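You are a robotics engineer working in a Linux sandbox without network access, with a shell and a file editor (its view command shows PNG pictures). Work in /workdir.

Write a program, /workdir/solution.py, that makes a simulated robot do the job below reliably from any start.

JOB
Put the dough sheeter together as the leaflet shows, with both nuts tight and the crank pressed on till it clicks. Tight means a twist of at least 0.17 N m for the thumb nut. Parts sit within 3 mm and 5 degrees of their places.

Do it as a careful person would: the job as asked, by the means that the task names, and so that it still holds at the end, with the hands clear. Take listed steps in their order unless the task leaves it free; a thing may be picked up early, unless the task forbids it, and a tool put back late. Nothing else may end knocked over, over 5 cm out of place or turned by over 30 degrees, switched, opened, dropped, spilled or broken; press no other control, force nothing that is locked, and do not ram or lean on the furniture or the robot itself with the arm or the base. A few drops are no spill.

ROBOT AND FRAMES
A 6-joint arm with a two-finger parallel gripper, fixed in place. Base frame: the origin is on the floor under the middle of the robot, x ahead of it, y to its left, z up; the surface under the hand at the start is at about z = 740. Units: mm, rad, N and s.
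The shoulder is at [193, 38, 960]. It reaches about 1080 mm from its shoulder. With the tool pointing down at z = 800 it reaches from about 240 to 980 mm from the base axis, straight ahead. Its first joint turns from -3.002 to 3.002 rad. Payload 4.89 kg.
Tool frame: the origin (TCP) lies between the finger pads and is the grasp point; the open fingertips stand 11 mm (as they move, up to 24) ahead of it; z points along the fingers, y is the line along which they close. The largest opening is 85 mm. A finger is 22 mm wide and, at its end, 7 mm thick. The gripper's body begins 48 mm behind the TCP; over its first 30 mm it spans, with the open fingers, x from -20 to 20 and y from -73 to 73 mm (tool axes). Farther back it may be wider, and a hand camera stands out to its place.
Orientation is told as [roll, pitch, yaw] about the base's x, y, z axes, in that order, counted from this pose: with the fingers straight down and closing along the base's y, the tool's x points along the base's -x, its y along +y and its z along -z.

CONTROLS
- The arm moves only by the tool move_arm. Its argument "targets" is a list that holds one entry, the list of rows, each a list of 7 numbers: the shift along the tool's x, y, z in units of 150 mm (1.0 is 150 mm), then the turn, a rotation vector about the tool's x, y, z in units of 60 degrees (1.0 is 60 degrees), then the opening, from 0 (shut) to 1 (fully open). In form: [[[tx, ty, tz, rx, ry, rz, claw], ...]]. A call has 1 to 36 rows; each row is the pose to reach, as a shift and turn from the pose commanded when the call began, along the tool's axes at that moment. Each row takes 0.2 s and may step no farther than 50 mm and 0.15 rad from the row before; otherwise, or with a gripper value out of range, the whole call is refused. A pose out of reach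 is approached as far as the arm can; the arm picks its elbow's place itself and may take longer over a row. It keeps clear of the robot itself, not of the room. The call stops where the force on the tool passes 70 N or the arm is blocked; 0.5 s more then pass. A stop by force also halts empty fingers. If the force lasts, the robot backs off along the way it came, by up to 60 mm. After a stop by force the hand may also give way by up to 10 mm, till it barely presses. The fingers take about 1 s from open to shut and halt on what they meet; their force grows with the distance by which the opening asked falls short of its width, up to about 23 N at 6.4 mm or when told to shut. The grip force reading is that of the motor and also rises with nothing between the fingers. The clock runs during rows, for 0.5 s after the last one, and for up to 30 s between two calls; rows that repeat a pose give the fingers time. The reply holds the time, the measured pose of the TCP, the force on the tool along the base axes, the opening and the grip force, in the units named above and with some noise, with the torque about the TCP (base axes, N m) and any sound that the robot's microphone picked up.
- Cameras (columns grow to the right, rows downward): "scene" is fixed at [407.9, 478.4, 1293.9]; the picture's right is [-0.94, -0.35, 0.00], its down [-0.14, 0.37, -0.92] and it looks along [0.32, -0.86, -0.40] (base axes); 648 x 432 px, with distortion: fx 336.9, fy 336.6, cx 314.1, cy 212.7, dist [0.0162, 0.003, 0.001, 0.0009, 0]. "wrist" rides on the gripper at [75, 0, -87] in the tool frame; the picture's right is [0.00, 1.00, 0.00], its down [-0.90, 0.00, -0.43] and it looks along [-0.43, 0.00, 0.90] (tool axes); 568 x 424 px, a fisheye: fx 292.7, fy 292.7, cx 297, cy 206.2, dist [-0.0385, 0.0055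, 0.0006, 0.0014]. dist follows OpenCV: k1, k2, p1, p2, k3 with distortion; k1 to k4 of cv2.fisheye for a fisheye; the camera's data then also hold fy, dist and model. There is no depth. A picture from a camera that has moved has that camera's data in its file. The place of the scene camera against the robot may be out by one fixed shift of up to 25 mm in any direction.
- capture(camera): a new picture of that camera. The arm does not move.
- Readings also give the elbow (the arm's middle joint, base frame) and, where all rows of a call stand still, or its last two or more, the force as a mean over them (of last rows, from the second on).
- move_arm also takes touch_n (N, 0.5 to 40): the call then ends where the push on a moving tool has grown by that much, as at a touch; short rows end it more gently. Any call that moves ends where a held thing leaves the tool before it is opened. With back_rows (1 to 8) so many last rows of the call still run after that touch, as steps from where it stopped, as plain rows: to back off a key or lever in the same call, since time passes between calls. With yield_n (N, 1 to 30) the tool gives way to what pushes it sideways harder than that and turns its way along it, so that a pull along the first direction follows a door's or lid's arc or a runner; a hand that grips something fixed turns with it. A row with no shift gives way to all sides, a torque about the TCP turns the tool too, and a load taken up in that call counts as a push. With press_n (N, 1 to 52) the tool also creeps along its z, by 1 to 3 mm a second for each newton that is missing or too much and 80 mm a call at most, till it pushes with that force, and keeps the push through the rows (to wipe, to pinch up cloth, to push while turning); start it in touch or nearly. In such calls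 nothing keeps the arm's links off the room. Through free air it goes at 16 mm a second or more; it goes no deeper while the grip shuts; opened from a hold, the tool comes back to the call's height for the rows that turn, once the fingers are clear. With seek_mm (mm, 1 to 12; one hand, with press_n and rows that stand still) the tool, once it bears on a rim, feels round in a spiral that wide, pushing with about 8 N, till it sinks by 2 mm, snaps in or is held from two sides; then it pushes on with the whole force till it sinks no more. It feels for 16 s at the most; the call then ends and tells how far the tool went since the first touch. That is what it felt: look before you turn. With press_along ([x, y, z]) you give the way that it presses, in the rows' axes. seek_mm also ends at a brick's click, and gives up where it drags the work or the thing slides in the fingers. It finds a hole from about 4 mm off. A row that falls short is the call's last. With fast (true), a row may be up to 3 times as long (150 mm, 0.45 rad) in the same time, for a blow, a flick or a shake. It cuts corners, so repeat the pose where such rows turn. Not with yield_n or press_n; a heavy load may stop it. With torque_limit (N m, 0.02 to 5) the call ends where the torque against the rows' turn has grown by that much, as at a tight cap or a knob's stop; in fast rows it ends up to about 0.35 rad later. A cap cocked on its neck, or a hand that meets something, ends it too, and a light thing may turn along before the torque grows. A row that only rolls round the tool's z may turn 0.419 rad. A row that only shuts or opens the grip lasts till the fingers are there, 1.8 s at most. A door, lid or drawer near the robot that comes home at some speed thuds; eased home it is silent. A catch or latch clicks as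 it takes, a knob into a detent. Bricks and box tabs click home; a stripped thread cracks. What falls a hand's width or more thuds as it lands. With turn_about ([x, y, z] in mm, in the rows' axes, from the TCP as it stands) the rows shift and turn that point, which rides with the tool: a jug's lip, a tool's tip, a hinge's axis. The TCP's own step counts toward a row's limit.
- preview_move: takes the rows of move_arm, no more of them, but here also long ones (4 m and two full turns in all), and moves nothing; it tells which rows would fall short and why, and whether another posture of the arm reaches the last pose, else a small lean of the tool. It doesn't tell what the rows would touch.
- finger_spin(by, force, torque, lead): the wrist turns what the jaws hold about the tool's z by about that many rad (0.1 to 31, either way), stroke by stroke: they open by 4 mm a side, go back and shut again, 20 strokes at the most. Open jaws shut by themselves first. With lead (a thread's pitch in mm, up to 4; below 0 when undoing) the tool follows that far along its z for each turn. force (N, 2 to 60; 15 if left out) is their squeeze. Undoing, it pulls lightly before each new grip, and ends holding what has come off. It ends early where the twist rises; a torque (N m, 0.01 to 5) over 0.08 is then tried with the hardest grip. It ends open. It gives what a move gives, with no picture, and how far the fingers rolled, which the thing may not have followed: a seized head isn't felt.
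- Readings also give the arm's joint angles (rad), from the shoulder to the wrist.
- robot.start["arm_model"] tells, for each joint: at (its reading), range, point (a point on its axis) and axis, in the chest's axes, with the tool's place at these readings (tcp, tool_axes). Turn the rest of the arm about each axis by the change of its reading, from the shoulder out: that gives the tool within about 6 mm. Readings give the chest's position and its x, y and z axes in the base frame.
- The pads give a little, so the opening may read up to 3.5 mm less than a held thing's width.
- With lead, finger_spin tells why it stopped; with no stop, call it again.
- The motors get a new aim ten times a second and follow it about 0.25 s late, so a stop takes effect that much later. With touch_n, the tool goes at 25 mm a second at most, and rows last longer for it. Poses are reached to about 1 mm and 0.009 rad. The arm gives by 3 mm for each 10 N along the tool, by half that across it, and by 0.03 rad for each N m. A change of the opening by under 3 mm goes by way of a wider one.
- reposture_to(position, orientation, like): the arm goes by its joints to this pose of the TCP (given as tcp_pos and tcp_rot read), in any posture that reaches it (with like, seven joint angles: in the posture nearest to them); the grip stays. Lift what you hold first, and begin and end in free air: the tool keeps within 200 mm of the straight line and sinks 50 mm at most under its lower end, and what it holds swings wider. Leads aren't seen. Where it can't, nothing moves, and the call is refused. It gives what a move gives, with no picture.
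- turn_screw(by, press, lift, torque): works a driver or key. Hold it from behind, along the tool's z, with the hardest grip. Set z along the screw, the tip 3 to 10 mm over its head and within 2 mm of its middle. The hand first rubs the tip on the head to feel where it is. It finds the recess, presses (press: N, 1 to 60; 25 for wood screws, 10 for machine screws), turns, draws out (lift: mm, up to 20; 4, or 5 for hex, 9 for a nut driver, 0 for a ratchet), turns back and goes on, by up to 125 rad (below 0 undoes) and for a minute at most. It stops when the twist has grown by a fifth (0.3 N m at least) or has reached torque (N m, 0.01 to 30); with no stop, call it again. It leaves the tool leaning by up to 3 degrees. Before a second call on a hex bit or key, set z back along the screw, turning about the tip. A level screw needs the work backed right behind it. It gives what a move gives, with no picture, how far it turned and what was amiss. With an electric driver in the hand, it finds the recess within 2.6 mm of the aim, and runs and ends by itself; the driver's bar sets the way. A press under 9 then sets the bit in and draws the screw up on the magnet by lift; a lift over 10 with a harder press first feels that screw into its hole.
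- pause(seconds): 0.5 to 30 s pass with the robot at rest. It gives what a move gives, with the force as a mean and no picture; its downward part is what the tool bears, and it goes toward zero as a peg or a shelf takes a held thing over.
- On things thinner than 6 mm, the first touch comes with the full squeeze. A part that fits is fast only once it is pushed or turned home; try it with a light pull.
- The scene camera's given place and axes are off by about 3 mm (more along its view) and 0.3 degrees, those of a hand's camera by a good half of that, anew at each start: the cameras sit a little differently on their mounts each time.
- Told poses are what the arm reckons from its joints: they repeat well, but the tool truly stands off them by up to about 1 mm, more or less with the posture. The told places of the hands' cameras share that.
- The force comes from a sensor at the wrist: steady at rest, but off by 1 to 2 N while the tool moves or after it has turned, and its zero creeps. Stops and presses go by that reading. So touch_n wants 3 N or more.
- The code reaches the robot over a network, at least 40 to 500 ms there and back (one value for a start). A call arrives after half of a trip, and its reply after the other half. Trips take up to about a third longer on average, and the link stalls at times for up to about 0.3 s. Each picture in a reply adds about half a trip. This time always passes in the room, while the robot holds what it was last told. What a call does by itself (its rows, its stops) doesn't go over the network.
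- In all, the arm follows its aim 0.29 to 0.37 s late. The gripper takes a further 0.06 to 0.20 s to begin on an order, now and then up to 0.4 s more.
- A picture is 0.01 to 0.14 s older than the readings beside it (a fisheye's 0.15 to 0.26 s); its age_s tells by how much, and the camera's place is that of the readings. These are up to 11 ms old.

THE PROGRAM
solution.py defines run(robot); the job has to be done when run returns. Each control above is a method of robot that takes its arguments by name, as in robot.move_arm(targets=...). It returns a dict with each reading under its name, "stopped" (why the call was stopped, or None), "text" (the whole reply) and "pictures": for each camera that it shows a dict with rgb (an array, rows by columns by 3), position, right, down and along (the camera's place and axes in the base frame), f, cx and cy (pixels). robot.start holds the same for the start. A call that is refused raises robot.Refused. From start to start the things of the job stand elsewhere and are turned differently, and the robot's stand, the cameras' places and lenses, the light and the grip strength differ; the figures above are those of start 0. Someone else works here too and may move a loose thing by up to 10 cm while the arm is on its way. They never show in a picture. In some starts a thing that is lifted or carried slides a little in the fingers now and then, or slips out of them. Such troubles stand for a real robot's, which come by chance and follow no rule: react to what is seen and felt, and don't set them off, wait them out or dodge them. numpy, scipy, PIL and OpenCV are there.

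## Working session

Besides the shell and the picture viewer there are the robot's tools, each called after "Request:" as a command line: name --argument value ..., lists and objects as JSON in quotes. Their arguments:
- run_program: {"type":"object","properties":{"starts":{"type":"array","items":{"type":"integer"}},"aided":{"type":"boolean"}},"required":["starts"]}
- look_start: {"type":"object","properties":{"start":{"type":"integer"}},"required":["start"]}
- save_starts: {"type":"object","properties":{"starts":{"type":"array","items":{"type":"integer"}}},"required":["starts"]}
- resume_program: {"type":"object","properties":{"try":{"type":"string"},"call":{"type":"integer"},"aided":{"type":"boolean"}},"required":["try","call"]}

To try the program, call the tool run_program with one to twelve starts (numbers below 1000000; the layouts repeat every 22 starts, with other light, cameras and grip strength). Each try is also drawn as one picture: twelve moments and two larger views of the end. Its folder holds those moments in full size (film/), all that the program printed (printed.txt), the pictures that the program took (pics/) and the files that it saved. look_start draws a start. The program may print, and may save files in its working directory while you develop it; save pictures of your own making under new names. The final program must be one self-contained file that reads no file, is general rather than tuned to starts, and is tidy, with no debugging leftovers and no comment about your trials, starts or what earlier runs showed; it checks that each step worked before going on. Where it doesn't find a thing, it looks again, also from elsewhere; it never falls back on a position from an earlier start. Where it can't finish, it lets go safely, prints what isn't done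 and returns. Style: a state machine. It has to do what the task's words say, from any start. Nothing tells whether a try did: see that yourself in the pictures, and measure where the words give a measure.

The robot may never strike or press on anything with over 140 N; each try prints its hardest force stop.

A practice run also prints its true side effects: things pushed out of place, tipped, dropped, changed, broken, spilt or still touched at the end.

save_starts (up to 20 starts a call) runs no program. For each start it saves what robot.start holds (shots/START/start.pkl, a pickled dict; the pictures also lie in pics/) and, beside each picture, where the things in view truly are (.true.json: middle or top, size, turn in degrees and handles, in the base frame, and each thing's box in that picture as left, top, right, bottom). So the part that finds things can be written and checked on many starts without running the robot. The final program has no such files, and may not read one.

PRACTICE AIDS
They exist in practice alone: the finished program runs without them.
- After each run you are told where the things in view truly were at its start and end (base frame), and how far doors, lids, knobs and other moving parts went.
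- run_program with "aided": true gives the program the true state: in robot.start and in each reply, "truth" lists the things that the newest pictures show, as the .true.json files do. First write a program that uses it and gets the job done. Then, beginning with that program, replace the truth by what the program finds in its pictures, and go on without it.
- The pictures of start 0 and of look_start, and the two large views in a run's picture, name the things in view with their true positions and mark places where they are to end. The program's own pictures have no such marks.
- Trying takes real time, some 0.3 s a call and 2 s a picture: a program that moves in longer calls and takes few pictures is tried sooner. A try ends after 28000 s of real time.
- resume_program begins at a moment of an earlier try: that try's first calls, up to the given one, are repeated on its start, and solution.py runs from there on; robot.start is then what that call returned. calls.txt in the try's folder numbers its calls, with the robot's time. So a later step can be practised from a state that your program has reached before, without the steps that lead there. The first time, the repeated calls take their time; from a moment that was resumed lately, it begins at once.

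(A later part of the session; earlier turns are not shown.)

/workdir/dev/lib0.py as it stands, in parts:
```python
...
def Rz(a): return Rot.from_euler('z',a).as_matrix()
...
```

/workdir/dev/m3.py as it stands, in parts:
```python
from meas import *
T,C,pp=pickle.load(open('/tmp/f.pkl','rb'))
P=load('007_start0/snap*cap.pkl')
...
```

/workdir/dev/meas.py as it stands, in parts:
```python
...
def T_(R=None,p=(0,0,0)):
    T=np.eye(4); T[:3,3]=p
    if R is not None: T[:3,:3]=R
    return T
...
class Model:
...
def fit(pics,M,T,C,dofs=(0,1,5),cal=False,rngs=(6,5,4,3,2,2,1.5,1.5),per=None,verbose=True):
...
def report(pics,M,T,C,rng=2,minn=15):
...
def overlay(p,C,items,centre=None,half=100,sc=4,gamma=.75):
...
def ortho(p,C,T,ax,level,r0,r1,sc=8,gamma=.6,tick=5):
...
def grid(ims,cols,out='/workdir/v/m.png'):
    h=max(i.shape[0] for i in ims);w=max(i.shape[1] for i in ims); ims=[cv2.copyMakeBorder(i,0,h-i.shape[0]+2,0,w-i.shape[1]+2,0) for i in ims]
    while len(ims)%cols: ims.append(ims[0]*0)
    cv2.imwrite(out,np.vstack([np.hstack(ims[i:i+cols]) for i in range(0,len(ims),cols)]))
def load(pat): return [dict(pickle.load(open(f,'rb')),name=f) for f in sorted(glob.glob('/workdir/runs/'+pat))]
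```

View /workdir/v/m.png

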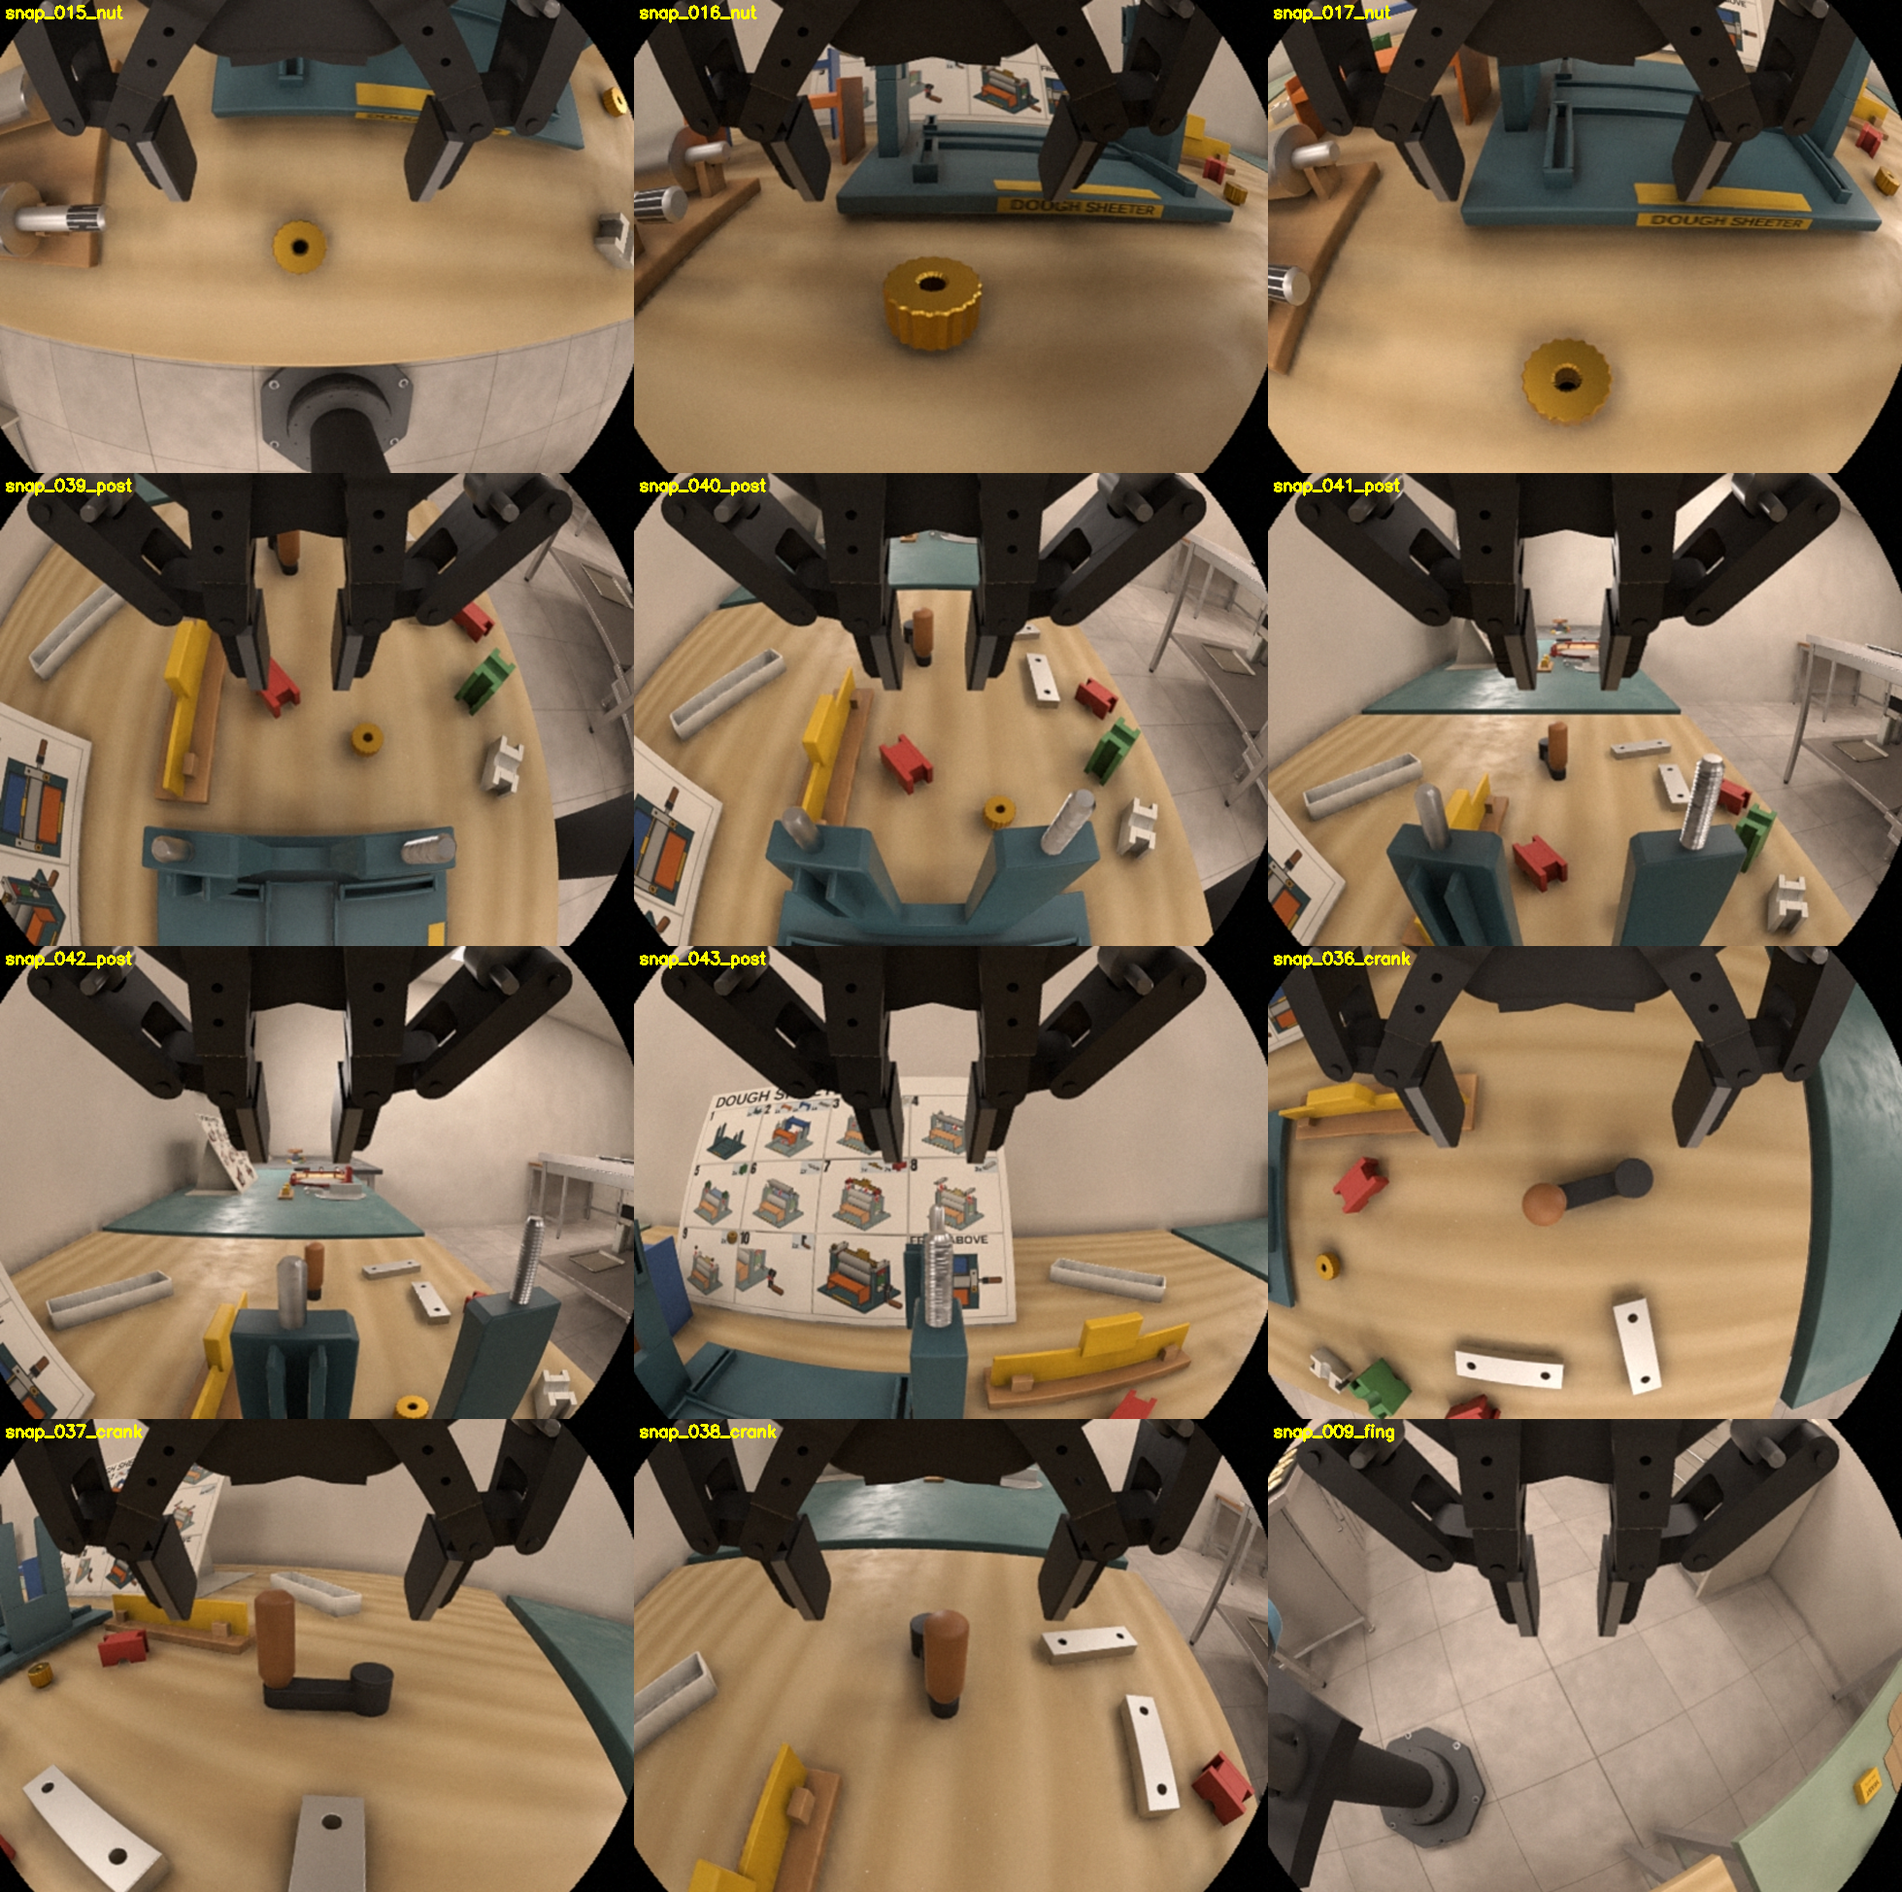

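View /workdir/v/m2.png

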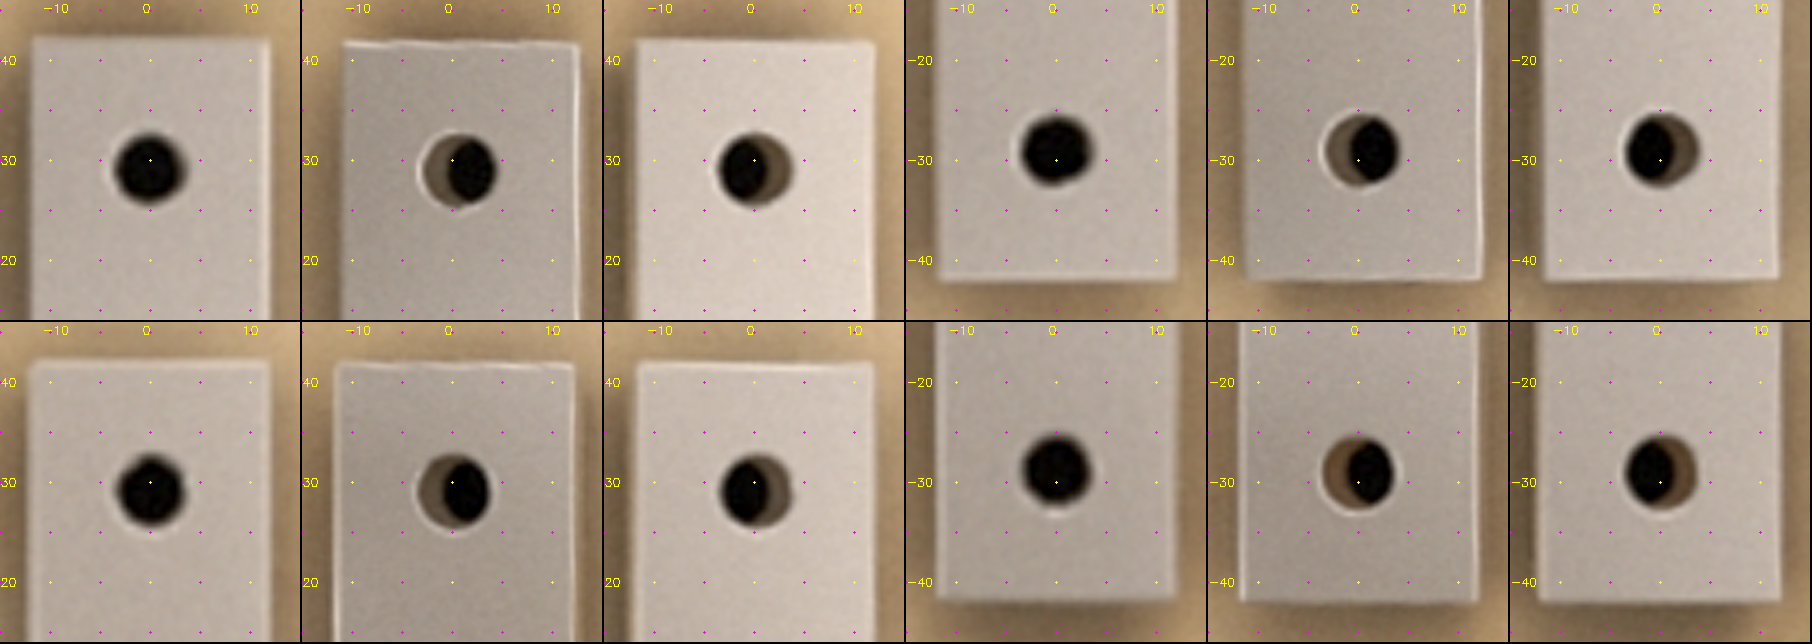

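```bash
cd /workdir/dev; cat > m4.py <<'E'
from meas import *
TF,C,pp=pickle.load(open('/tmp/f.pkl','rb'))
def block(h,top,bot,g=6.8,w=14.4,r=6.3):
    z0=r if bot else 0; z1=h-r if top else h
    B=[(-12,12,-r,r,z0,z1)]
    for s in(1,-1): B+=[(-12,12,s*r,s*w,0,h),(g,12,s*w,s*21,0,h),(-g,-12,s*w,s*21,0,h)]
    R=[]
    for x in(-12,12):
        if top: R.append(((x,0,h),(1,0,0),r,180,360))
        if bot: R.append(((x,0,0),(1,0,0),r,0,180))
    M=Model(B,rings=R,step=1.5)
    k=~((abs(M.P[:,1])<=r+.01)&(M.P[:,2]>.01)&(M.P[:,2]<h-.01)&np.array([not M.names[l].startswith('ring') for l in M.L]))
    M.P,M.T,M.L=M.P[k],M.T[k],M.L[k]
    return M
ims=[]
for M,c,yw,q in((block(22,1,0),[271,-442,740],109,load('006_start0/snap*bed.pkl')),(block(43,1,1),[223,-497,740],-96,load('007_start0/snap*gap.pkl')),(block(21,0,1),[152,-543,740],-11,load('006_start0/snap*top.pkl'))):
    T,_,q=fit(q,M,T_(Rz(np.radians(yw)),c),C,dofs=(0,1,2,5),per=.5)
    report(q,M,T,C,2,18)
    ims+=[overlay(p,C,[(M,T)],half=70,sc=3.4) for p in q[:4]]
grid(ims,4)
E
python3 m4.py
```

```text
pose [ 270.7  -441.31  739.65] [  0.     0.   108.67] med res [0.17 0.28 0.17 0.28 0.21]
shifts [[-0.05 -0.07 -0.11  0.1   0.14]
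 [ 0.   -0.09 -0.03  0.16 -0.04]
 [-0.08  0.07  0.1  -0.02 -0.07]]
[-12.    6.3  22. ]->[12.   6.3 22. ]              n=  64 views= 5 shift [ 0.    0.11 -0.01] res 0.09
[12. 21.  0.]->[12. 21. 22.]                       n=  21 views= 4 shift [-0.19 -0.03 -0.  ] res 0.28
[-12.  -14.4  22. ]->[ 12.  -14.4  22. ]           n=  23 views= 5 shift [-0.  -0.1  0.2] res 0.10
[-12.   -6.3  22. ]->[12.  -6.3 22. ]              n=  71 views= 5 shift [ 0.   -0.09  0.04] res 0.12
[  6.8 -21.    0. ]->[  6.8 -21.   22. ]           n=  18 views= 3 shift [-0.72  0.46 -0.  ] res 0.13
[ 12. -21.   0.]->[ 12. -21.  22.]                 n=  24 views= 4 shift [-0.58 -0.24  0.  ] res 0.22
[ -6.8 -21.    0. ]->[ -6.8 -21.   22. ]           n=  18 views= 3 shift [ 0.38 -0.17 -0.  ] res 0.23
ring (-12, 0, 22) r6.3                             n=  48 views= 5 shift [ 0.02 -0.04  0.02  0.02] res 0.12
ring (12, 0, 22) r6.3                              n=  37 views= 5 shift [ 0.1  -0.1  -0.35 -0.01] res 0.18
pose [ 223.27 -496.5   739.39] [  0.    0.  -96.2] med res [0.16 0.25 0.16 0.28]
shifts [[ 0.21  0.15 -0.12 -0.23]
 [-0.05  0.36  0.13 -0.44]
 [ 0.01 -0.11  0.27 -0.17]]
[-12.    6.3  43. ]->[12.   6.3 43. ]              n=  64 views= 4 shift [ 0.   -0.04  0.11] res 0.14
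[-12.   14.4  43. ]->[12.  14.4 43. ]              n=  32 views= 4 shift [-0.    0.03  0.01] res 0.18
[-12.    6.3  43. ]->[-12.   14.4  43. ]           n=  18 views= 4 shift [ 0.02 -0.   -0.09] res 0.04
[12.   6.3 43. ]->[12.  14.4 43. ]                 n=  20 views= 4 shift [ 0.06 -0.   -0.06] res 0.19
[-12.  21.   0.]->[-12.  21.  43.]                 n=  20 views= 4 shift [ 0.23  0.14 -0.  ] res 0.15
[-12.  -14.4  43. ]->[ 12.  -14.4  43. ]           n=  24 views= 4 shift [-0.   -0.22 -0.07] res 0.14
[-12.   -6.3  43. ]->[12.  -6.3 43. ]              n=  46 views= 4 shift [-0.   -0.3   0.13] res 0.18
[  6.8 -21.    0. ]->[  6.8 -21.   43. ]           n=  30 views= 4 shift [-0.1   0.03 -0.  ] res 0.15
[ 12. -21.   0.]->[ 12. -21.  43.]                 n=  32 views= 3 shift [-0.04  0.03 -0.  ] res 0.11
[-12. -21.   0.]->[-12. -21.  43.]                 n=  49 views= 4 shift [-0.05  0.05 -0.  ] res 0.17
[ -6.8 -21.    0. ]->[ -6.8 -21.   43. ]           n=  40 views= 3 shift [0.16 0.03 0.  ] res 0.12
[ -6.8 -14.4   0. ]->[ -6.8 -14.4  43. ]           n=  28 views= 1 shift [-0.24 -0.02  0.  ] res 0.21
ring (-12, 0, 43) r6.3                             n=  33 views= 4 shift [-0.07  0.04  0.3   0.12] res 0.17
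ring (-12, 0, 0) r6.3                              n=  25 views= 2 shift [-0.12  0.03 -0.22  0.29] res 0.11
ring (12, 0, 43) r6.3                              n=  35 views= 4 shift [-0.01  0.03 -0.08 -0.  ] res 0.19
pose [ 151.58 -542.03  739.38] [  0.     0.   -11.47] med res [0.08 0.16 0.18 0.36]
shifts [[ 0.25 -0.12 -0.28  0.15]
 [-0.28 -0.02  0.13  0.17]
 [-0.01  0.05  0.12 -0.16]]
[-12.   -6.3  21. ]->[-12.    6.3  21. ]           n=  20 views= 3 shift [-0.01 -0.   -0.24] res 0.08
[12.  -6.3 21. ]->[12.   6.3 21. ]                 n=  32 views= 4 shift [-0.13  0.    0.07] res 0.14
[ 6.8 21.   0. ]->[ 6.8 21.  21. ]                 n=  23 views= 4 shift [-0.06 -0.02  0.  ] res 0.18
[-12.  21.   0.]->[-12.  21.  21.]                 n=  32 views= 4 shift [-0.02 -0.02  0.  ] res 0.15
ring (-12, 0, 0) r6.3                              n=  18 views= 2 shift [ 0.04 -0.02 -0.28  0.29] res 0.11
```

View /workdir/v/m.png

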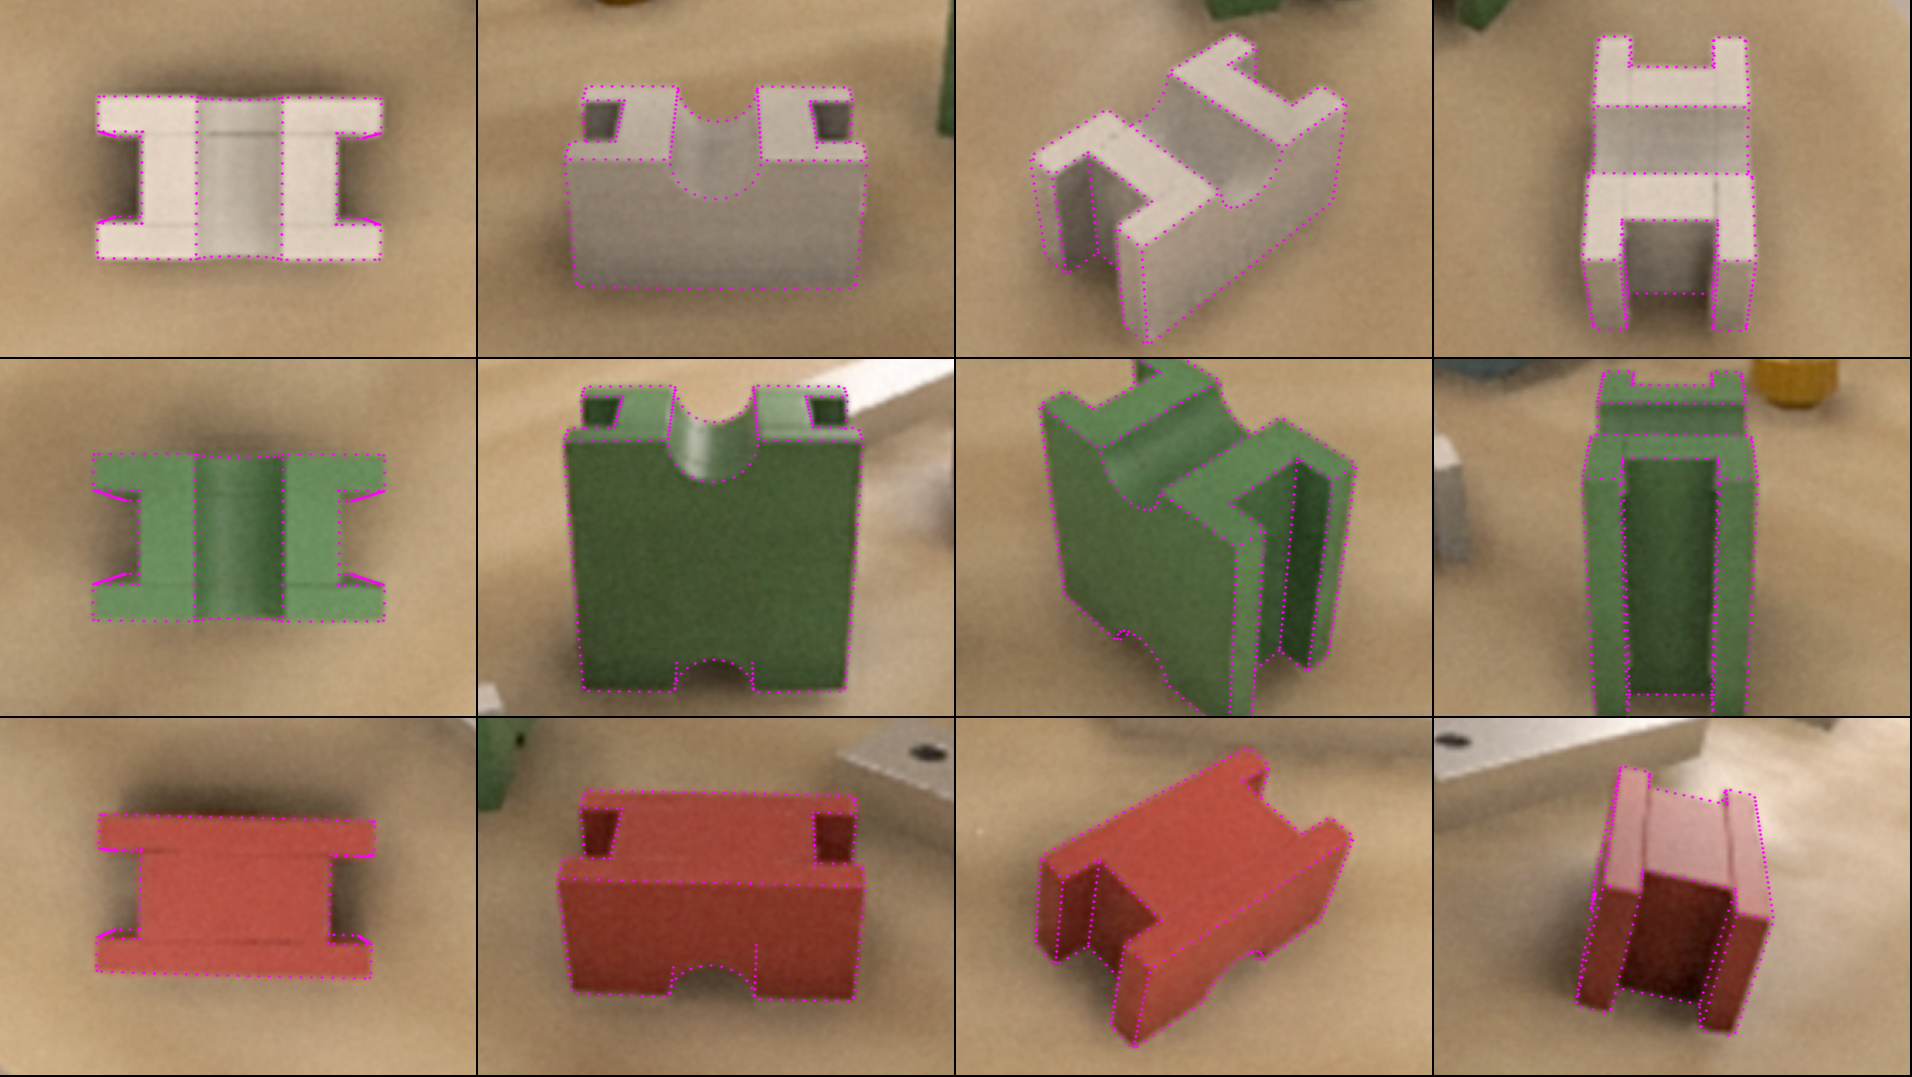

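```bash
cd /workdir/dev; cat > m5.py <<'E'
from meas import *
TF,C,pp=pickle.load(open('/tmp/f.pkl','rb'))
TF=TF@T_(None,[0,0,-1.5])
q=pp[12:]
n=load('007_start0/snap*nut.pkl'); po=load('007_start0/snap*post.pkl')
grid([ortho(q[10],C,TF,2,22,(50,100),(-100,30),sc=6),ortho(q[12],C,TF,2,22,(50,100),(-100,30),sc=6),ortho(q[11],C,TF,2,22,(50,100),(-30,100),sc=6),ortho(q[13],C,TF,2,22,(-100,-50),(-30,100),sc=6),ortho(n[2],C,TF,2,22,(-100,-50),(-100,30),sc=6),ortho(q[0],C,TF,2,22,(50,100),(-100,30),sc=6)],6)
grid([ortho(n[1],C,TF,1,-86,(-120,-40),(-5,55),sc=8,gamma=.5),ortho(po[2],C,TF,0,99,(-45,35),(125,180),sc=8),ortho(po[3],C,TF,0,86,(0,80),(115,170),sc=8),ortho(po[4],C,TF,1,-29,(60,140),(125,180),sc=8),ortho(po[0],C,TF,2,146,(60,140),(-5,50),sc=8),ortho(q[2],C,TF,0,86,(0,80),(100,155),sc=8)],3,'../v/m2.png')
E
python3 m5.py
```

```text
(no output)
```

View /workdir/v/m.png

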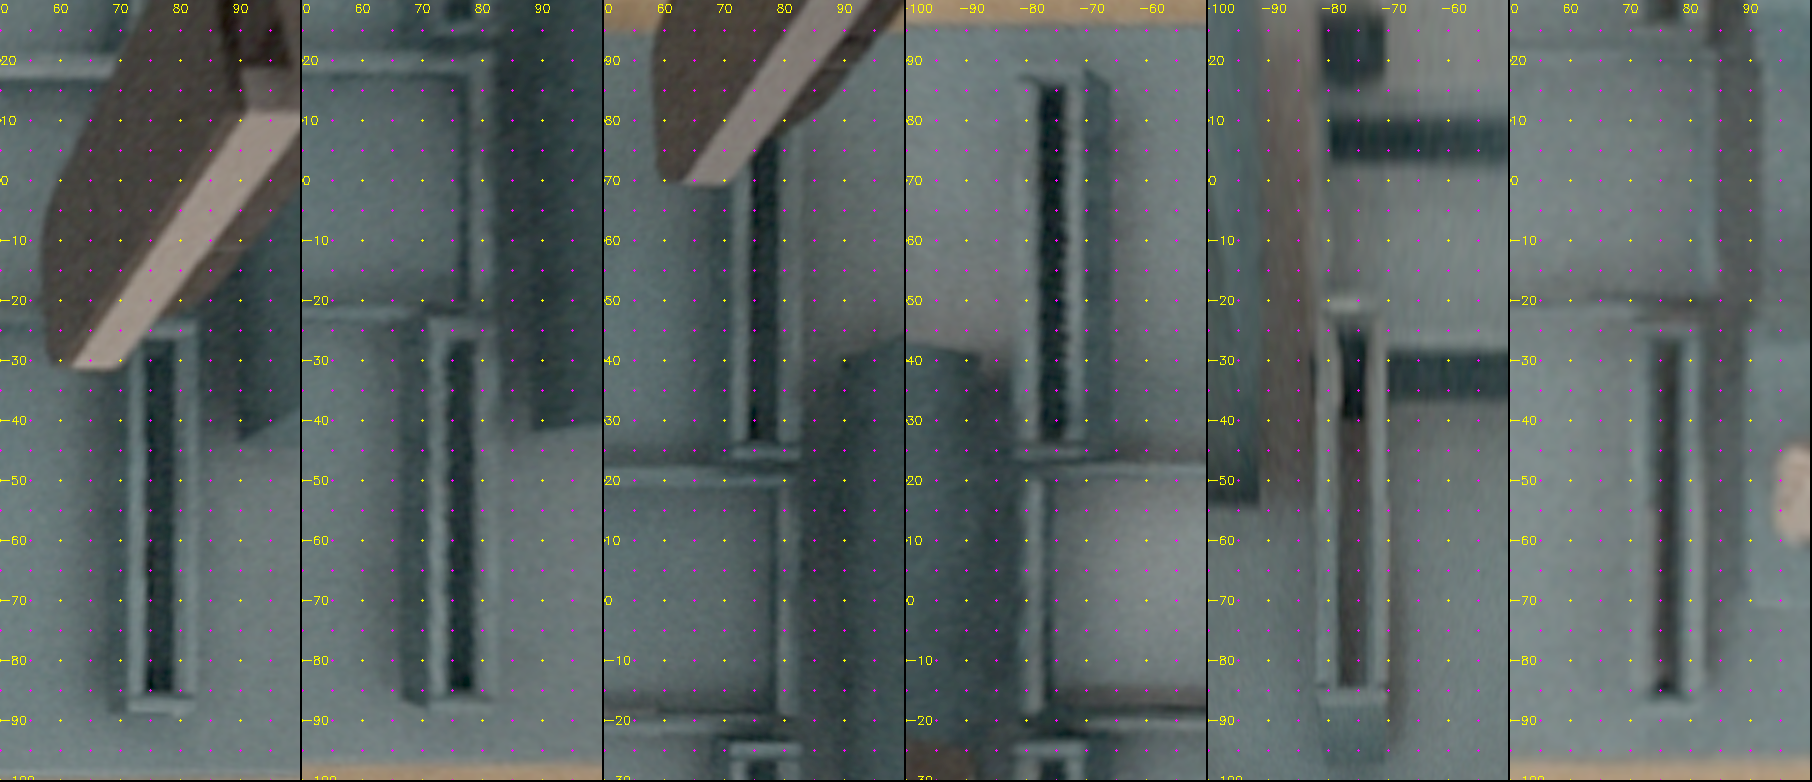

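View /workdir/v/m2.png

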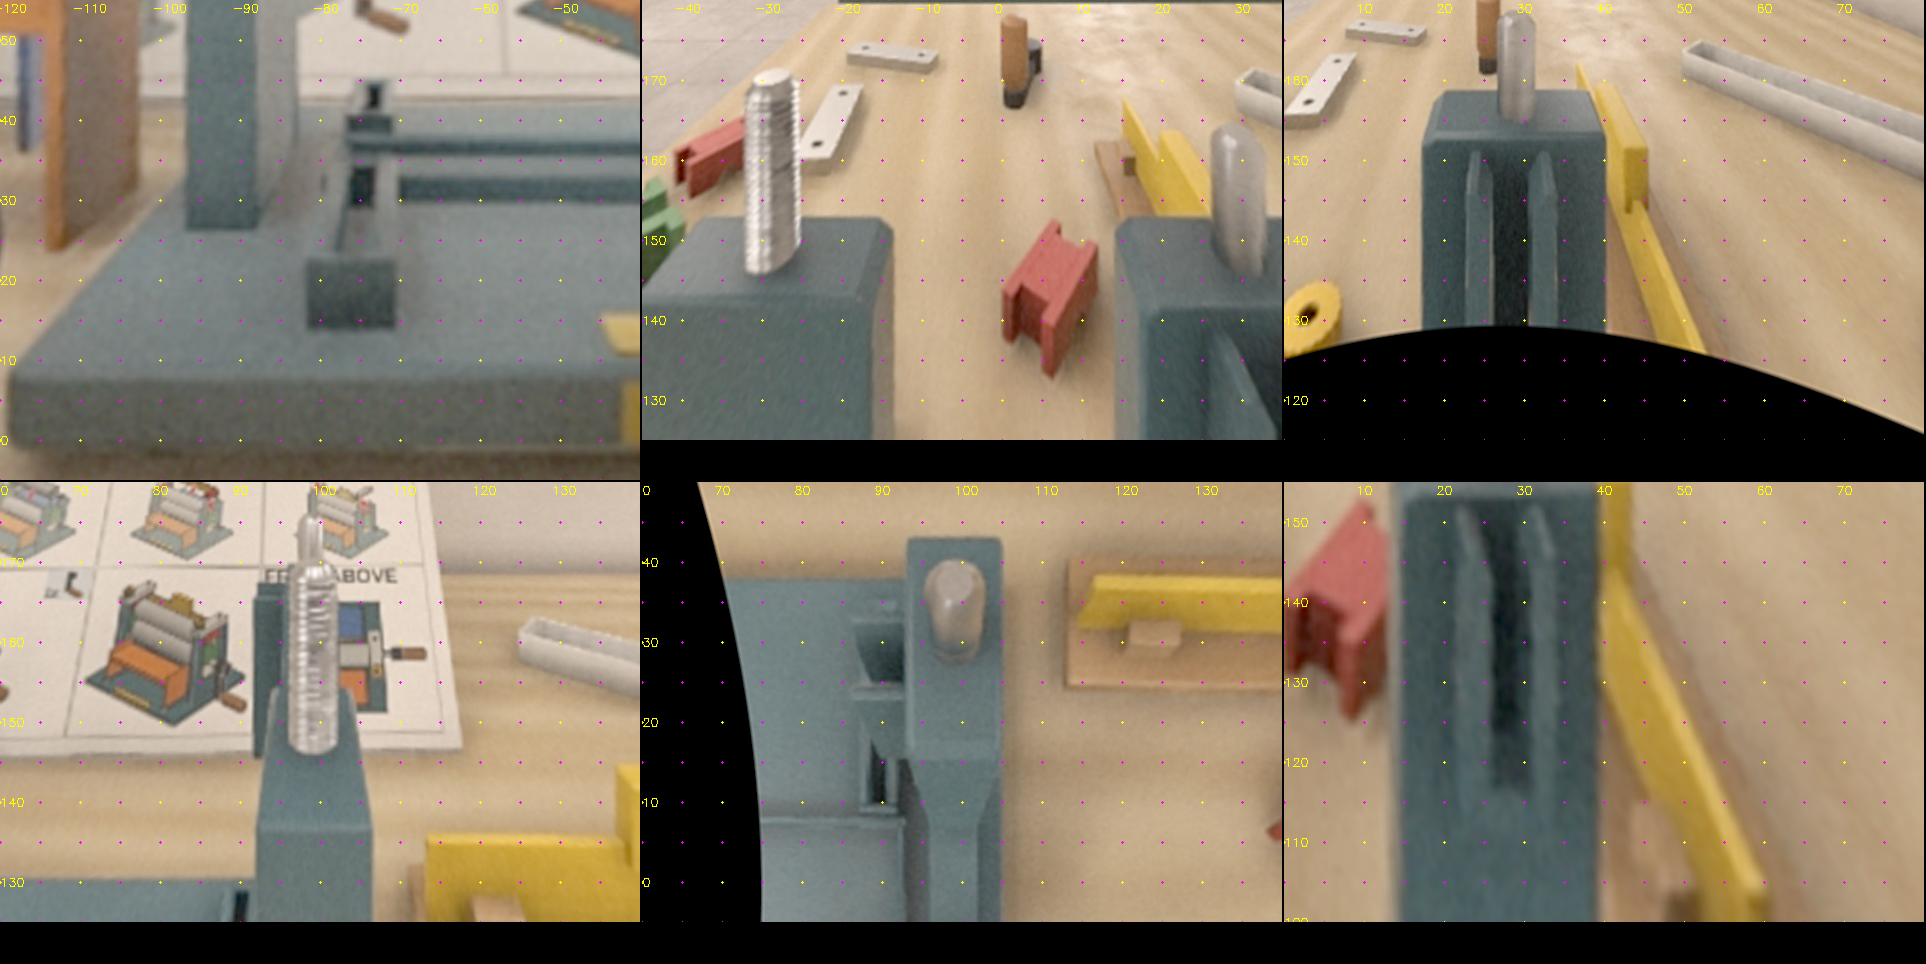

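```bash
cd /workdir/dev; cat > m6.py <<'E'
from meas import *
TF,C,pp=pickle.load(open('/tmp/f.pkl','rb'))
def table(h,d,t=6): return Model([(-78,-75,-29,29,0,h),(75,78,-29,29,0,h),(-75,75,-29,29,d-t,d)],step=3)
pan=Model([(-80,80,-19,19,0,1.5),(-80,80,17.5,19,1.5,22),(-80,80,-17.5,-19,1.5,22),(78.5,80,-17.5,17.5,1.5,22),(-78.5,-80,-17.5,17.5,1.5,22)],step=3)
guard=Model([(-92,92,-1.5,1.5,0,30),(-25,25,-6,6,26,52)],step=3)
crank=Model([(0,50,-8,8,0,12)],cyls=[((0,0,0),(0,0,22),11),((50,0,14),(50,0,60),10),((50,0,0),(50,0,12),8)])
nut=Model([],cyls=[((0,0,4),(0,0,16),11.8),((0,0,0),(0,0,4),7)],rings=[((0,0,16),(0,0,1),3.5)])
drive=Model([],cyls=[((-85,0,0),(85,0,0),20),((-116,0,0),(-85,0,0),6),((85,0,0),(150,0,0),6)],step=3)
plain=Model([],cyls=[((-85,0,0),(85,0,0),20),((-116,0,0),(-85,0,0),6),((85,0,0),(116,0,0),6)],step=3)
ims=[]
L=lambda *a:sum((load(x) for x in a),[])
S=[(table(64,56),[663,-314,740],-137,L('005_start0/snap_02[0123]*','006_start0/snap_00[345]*')),
(table(98,90),[756,-345,740],-127,L('006_start0/snap*feed.pkl','005_start0/snap_02[01]*')),
(pan,[441,-848,740],-174,L('006_start0/snap*pan.pkl','007_start0/snap_040*')),
(guard,[391,-669,750],-136,L('007_start0/snap*guard.pkl','006_start0/snap_037*','007_start0/snap_038*')),
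(drive,[592+12,-138+12,774],-134,L('006_start0/snap*rollers.pkl','006_start0/snap*drive.pkl')),
]
for M,c,yw,q in S:
    T,_,q=fit(q,M,T_(Rz(np.radians(yw)),c),C,dofs=(0,1,2,5),per=.3,rngs=(8,6,4,3,2,2))
    report(q,M,T,C,4,35)
    ims+=[overlay(p,C,[(M,T)],half=140,sc=1.8) for p in q[:4]]
grid(ims,4)
ims=[]
for M,c,yw,q in [(crank,[212,-766,740],63,L('007_start0/snap*crank.pkl','006_start0/snap*crank.pkl')),(nut,[430,-279,740],0,L('007_start0/snap*nut.pkl','006_start0/snap_043*'))]:
    T,_,q=fit(q,M,T_(Rz(np.radians(yw)),c),C,dofs=(0,1,2,5),per=.3,rngs=(10,8,6,4,3,2,2))
    report(q,M,T,C,3,25)
    ims+=[overlay(p,C,[(M,T)],half=90,sc=2.7) for p in q[:8]]
grid(ims,4,'../v/m2.png')
E
python3 m6.py
```

```text
pose [ 663.87 -313.52  738.87] [   0.     0.  -137.4] med res [0.59 0.49 0.31 0.74 0.29 0.38 0.46]
shifts [[-0.17  0.18 -0.31 -0.17  0.17  0.13  0.17]
 [ 0.4  -0.03 -0.06  0.04 -0.23  0.02 -0.13]
 [ 0.36 -0.08 -0.22 -0.23  0.    0.11  0.06]]
[-75. -29.   0.]->[-75.  29.   0.]                 n=  40 views= 3 shift [ 0.34 -0.    0.68] res 0.12
[-78. -29.  64.]->[-78.  29.  64.]                 n=  95 views= 5 shift [ 1.46 -0.   -0.76] res 0.55
[-75. -29.  64.]->[-75.  29.  64.]                 n=  95 views= 5 shift [ 0.74 -0.    0.7 ] res 0.20
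[-78. -29.   0.]->[-78. -29.  64.]                 n=  50 views= 4 shift [ 0.01 -0.11  0.  ] res 0.39
[-75. -29.   0.]->[-75. -29.  64.]                 n=  47 views= 5 shift [-1.1  -0.43  0.  ] res 0.33
[ 78. -29.   0.]->[78. 29.  0.]                    n=  60 views= 5 shift [-0.01  0.   -0.03] res 0.52
[ 75. -29.  64.]->[75. 29. 64.]                    n= 112 views= 7 shift [3.01 0.   0.04] res 0.27
[ 78. -29.  64.]->[78. 29. 64.]                    n= 110 views= 7 shift [0.11 0.   0.24] res 0.18
[ 75. -29.   0.]->[ 75. -29.  64.]                 n=  50 views= 5 shift [ 2.96 -0.33 -0.  ] res 0.16
[ 78. -29.   0.]->[ 78. -29.  64.]                 n= 112 views= 6 shift [-0.   -0.12 -0.  ] res 0.17
[78. 29.  0.]->[78. 29. 64.]                       n=  68 views= 4 shift [0.05 3.62 0.  ] res 0.32
[-75. -29.  50.]->[ 75. -29.  50.]                 n= 169 views= 4 shift [ 0.   -0.03  0.38] res 0.27
[-75. -29.  56.]->[ 75. -29.  56.]                 n= 303 views= 7 shift [-0.   -0.12 -2.83] res 0.24
[-75.  29.  50.]->[75. 29. 50.]                    n=  50 views= 1 shift [-0.   -2.19  1.07] res 0.07
[-75.  29.  56.]->[75. 29. 56.]                    n= 310 views= 7 shift [ 0.   -0.83 -3.28] res 0.37
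[-75. -29.  56.]->[-75.  29.  56.]                 n=  95 views= 5 shift [ 0.45  0.   -3.35] res 0.25
[ 75. -29.  56.]->[75. 29. 56.]                    n=  38 views= 2 shift [-1.3   0.   -2.68] res 0.54
pose [ 756.39 -344.76  738.97] [   0.      0.   -127.28] med res [0.49 0.29 0.44 0.28 0.52]
shifts [[ 0.12 -0.21  0.42 -0.03 -0.31]
 [-0.03  0.29  0.1  -0.3  -0.05]
 [ 0.06 -0.06 -0.01 -0.04  0.05]]
[-78. -29.  98.]->[-78.  29.  98.]                 n=  59 views= 4 shift [-0.2   0.    0.12] res 0.18
[-75. -29.  98.]->[-75.  29.  98.]                 n=  58 views= 4 shift [-0.68 -0.   -1.67] res 0.26
[-78. -29.   0.]->[-78. -29.  98.]                 n=  95 views= 3 shift [-0.05  0.37  0.  ] res 0.22
[-78.  29.   0.]->[-78.  29.  98.]                 n=  54 views= 2 shift [-0.04 -0.25  0.  ] res 0.11
[-75. -29.   0.]->[-75. -29.  98.]                 n=  90 views= 4 shift [-1.98  0.37  0.  ] res 0.33
[-75.  29.   0.]->[-75.  29.  98.]                 n=  41 views= 2 shift [ 0.42 -0.08 -0.  ] res 0.09
[ 75. -29.   0.]->[75. 29.  0.]                    n=  35 views= 4 shift [-0.22  0.    0.5 ] res 0.24
[ 75. -29.  98.]->[75. 29. 98.]                    n=  78 views= 5 shift [ 2.29 -0.01 -0.88] res 1.55
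[ 78. -29.  98.]->[78. 29. 98.]                    n=  77 views= 5 shift [0.11 0.01 0.05] res 0.14
[ 75. -29.   0.]->[ 75. -29.  98.]                 n= 118 views= 4 shift [2.98 0.4  0.01] res 0.21
[75. 29.  0.]->[75. 29. 98.]                       n=  50 views= 4 shift [-0.24 -0.43  0.  ] res 0.07
[ 78. -29.   0.]->[ 78. -29.  98.]                 n= 159 views= 5 shift [0.06 0.37 0.01] res 0.15
[-75. -29.  84.]->[ 75. -29.  84.]                 n= 156 views= 4 shift [ 0.01 -0.37  2.38] res 0.35
[-75. -29.  90.]->[ 75. -29.  90.]                 n= 182 views= 5 shift [-0.   -0.45 -2.32] res 0.65
[-75.  29.  84.]->[75. 29. 84.]                    n=  50 views= 1 shift [-0. -0.  0.] res 0.62
[-75.  29.  90.]->[75. 29. 90.]                    n= 197 views= 5 shift [-0.   -0.33 -3.52] res 0.38
[-75. -29.  90.]->[-75.  29.  90.]                 n=  40 views= 3 shift [ 1.47 -0.   -2.19] res 0.96
[ 75. -29.  90.]->[75. 29. 90.]                    n=  64 views= 4 shift [-0.82  0.   -3.3 ] res 0.18
pose [ 441.16 -848.13  739.89] [   0.     0.  -173.9] med res [0.43 0.72 0.72 0.29]
shifts [[ 0.04 -0.16  0.12 -0.  ]
 [ 0.39 -0.05 -0.4   0.05]
 [-0.14 -0.    0.25 -0.11]]
[-80. -19.   0.]->[ 80. -19.   0.]                 n= 140 views= 3 shift [-0.01 -0.38  0.54] res 0.57
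[-80.  19.   0.]->[80. 19.  0.]                    n=  53 views= 1 shift [-0.   -0.1   0.01] res 0.09
[-80.   17.5   1.5]->[80.  17.5  1.5]              n= 131 views= 3 shift [-0.   -0.74  0.63] res 0.35
[-80.   17.5  22. ]->[80.  17.5 22. ]              n= 206 views= 4 shift [-0.01  0.36 -0.17] res 0.26
[-80.  19.  22.]->[80. 19. 22.]                    n= 204 views= 4 shift [-0.01 -0.73 -0.43] res 0.27
[-80. -19.  22.]->[ 80. -19.  22.]                 n= 180 views= 4 shift [0.   0.6  0.55] res 0.23
[-80.  -17.5  22. ]->[ 80.  -17.5  22. ]           n= 184 views= 4 shift [ 0.   -0.88  0.56] res 0.26
[-80.  -17.5  22. ]->[-80.   17.5  22. ]           n=  44 views= 4 shift [ 0.05 -0.   -0.17] res 0.12
[-78.5 -17.5  22. ]->[-78.5  17.5  22. ]           n=  44 views= 4 shift [-1.38 -0.   -0.13] res 0.11
pose [ 391.62 -668.06  748.84] [   0.      0.   -136.07] med res [0.53 0.6  0.25 0.32]
shifts [[-0.06  0.06  0.11 -0.12]
 [ 0.15 -0.09 -0.11  0.05]
 [-0.    0.11 -0.03 -0.07]]
[-92.   -1.5   0. ]->[92.  -1.5  0. ]              n=  73 views= 3 shift [ 0.   -0.52  1.37] res 0.18
[-92.   -1.5  30. ]->[92.  -1.5 30. ]              n= 105 views= 4 shift [ 0.01 -0.83 -0.46] res 0.35
[-92.    1.5   0. ]->[92.   1.5  0. ]              n=  38 views= 1 shift [-0.    0.08  0.  ] res 0.06
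[-92.    1.5  30. ]->[92.   1.5 30. ]              n= 105 views= 4 shift [ 0.01  0.22 -0.5 ] res 0.23
[92.  -1.5  0. ]->[92.  -1.5 30. ]                 n=  36 views= 4 shift [-0.5  -1.2   0.01] res 0.54
[-25.  -6.  52.]->[25. -6. 52.]                    n=  38 views= 4 shift [ 0.   -0.17 -0.08] res 0.17
[-25.   6.  52.]->[25.  6. 52.]                    n=  49 views= 4 shift [-0.01 -0.41  0.24] res 0.17
pose [ 604.32 -125.14  773.97] [   0.      0.   -134.31] med res [1.26 0.98 0.74 0.61 0.83 0.99]
shifts [[ 0.24 -0.1  -0.14 -0.05  0.13 -0.07]
 [-0.09  0.17  0.14 -0.14 -0.15  0.07]
 [-0.1  -0.22  0.    0.07  0.28 -0.03]]
ring (-85, 0, 0) r20                               n=  59 views= 3 shift [-0.69  1.36  0.46 -0.99] res 0.34
ring (85, 0, 0) r20                                n= 140 views= 6 shift [ 0.17 -1.99 -0.15 -0.3 ] res 0.58
side ((-85, 0, 0), (85, 0, 0), 20)                 n= 437 views= 6 shift [ 0.   -0.53  0.08  0.07] res 1.17
side ((85, 0, 0), (150, 0, 0), 6)                  n= 170 views= 6 shift [-0.   -0.68 -0.44  0.84] res 1.32
pose [ 210.73 -766.69  739.98] [ 0.    0.   61.69] med res [1.17 0.44 0.81 0.9  0.52 1.34 0.42 0.33]
shifts [[-0.02  0.1  -0.18  0.16  0.    0.21  0.27 -0.54]
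 [ 0.06 -0.09  0.3  -0.02 -0.04 -0.05 -0.41  0.26]
 [-0.    0.18 -0.1  -0.05  0.   -0.09  0.1  -0.04]]
[ 0. -8.  0.]->[50. -8.  0.]                       n=  47 views= 3 shift [-0.    0.05 -0.88] res 0.69
[ 0. -8. 12.]->[50. -8. 12.]                       n=  79 views= 7 shift [-0.    0.1   1.15] res 0.52
[0. 8. 0.]->[50.  8.  0.]                          n=  63 views= 4 shift [-0.    0.35  0.03] res 0.11
[ 0.  8. 12.]->[50.  8. 12.]                       n=  59 views= 7 shift [-0.    0.6   0.51] res 0.34
ring (0, 0, 0) r11                                 n=  40 views= 8 shift [-0.81 -0.21  0.09 -0.26] res 0.93
ring (0, 0, 22) r11                                n=  97 views= 8 shift [-1.47 -0.23  0.11  0.21] res 1.21
ring (50, 0, 14) r10                               n=  57 views= 8 shift [-1.2   0.12  1.54  0.34] res 0.82
ring (50, 0, 60) r10                               n=  88 views= 8 shift [ 0.03  0.58 -0.08  0.64] res 0.89
ring (50, 0, 0) r8                                 n=  36 views= 6 shift [-0.77 -0.09  0.42  0.57] res 0.18
side ((0, 0, 0), (0, 0, 22), 11)                   n=  39 views= 6 shift [-1.41  0.13 -0.   -0.2 ] res 1.23
side ((50, 0, 14), (50, 0, 60), 10)                n= 203 views= 7 shift [-0.86 -0.19  0.   -0.81] res 0.35
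side ((50, 0, 0), (50, 0, 12), 8)                  n=  26 views= 6 shift [-0.8  -0.16  0.   -0.72] res 0.20
pose [ 429.43 -277.56  739.68] [  0.     0.   -48.93] med res [0.64 0.64 0.75 0.47]
shifts [[ 0.06 -0.09  0.07 -0.03]
 [ 0.15 -0.1  -0.12  0.06]
 [ 0.02  0.04  0.11 -0.17]]
ring (0, 0, 16) r3.5                               n=  37 views= 4 shift [ 0.16 -0.09 -0.38 -0.24] res 0.48
ring (0, 0, 4) r11.8                               n=  39 views= 3 shift [ 0.32 -0.02  0.41 -0.12] res 0.27
ring (0, 0, 16) r11.8                              n= 106 views= 4 shift [ 0.01  0.05 -0.   -0.1 ] res 0.60
side ((0, 0, 4), (0, 0, 16), 11.8)                 n=  29 views= 3 shift [ 0.73  0.18  0.   -0.2 ] res 0.21
```

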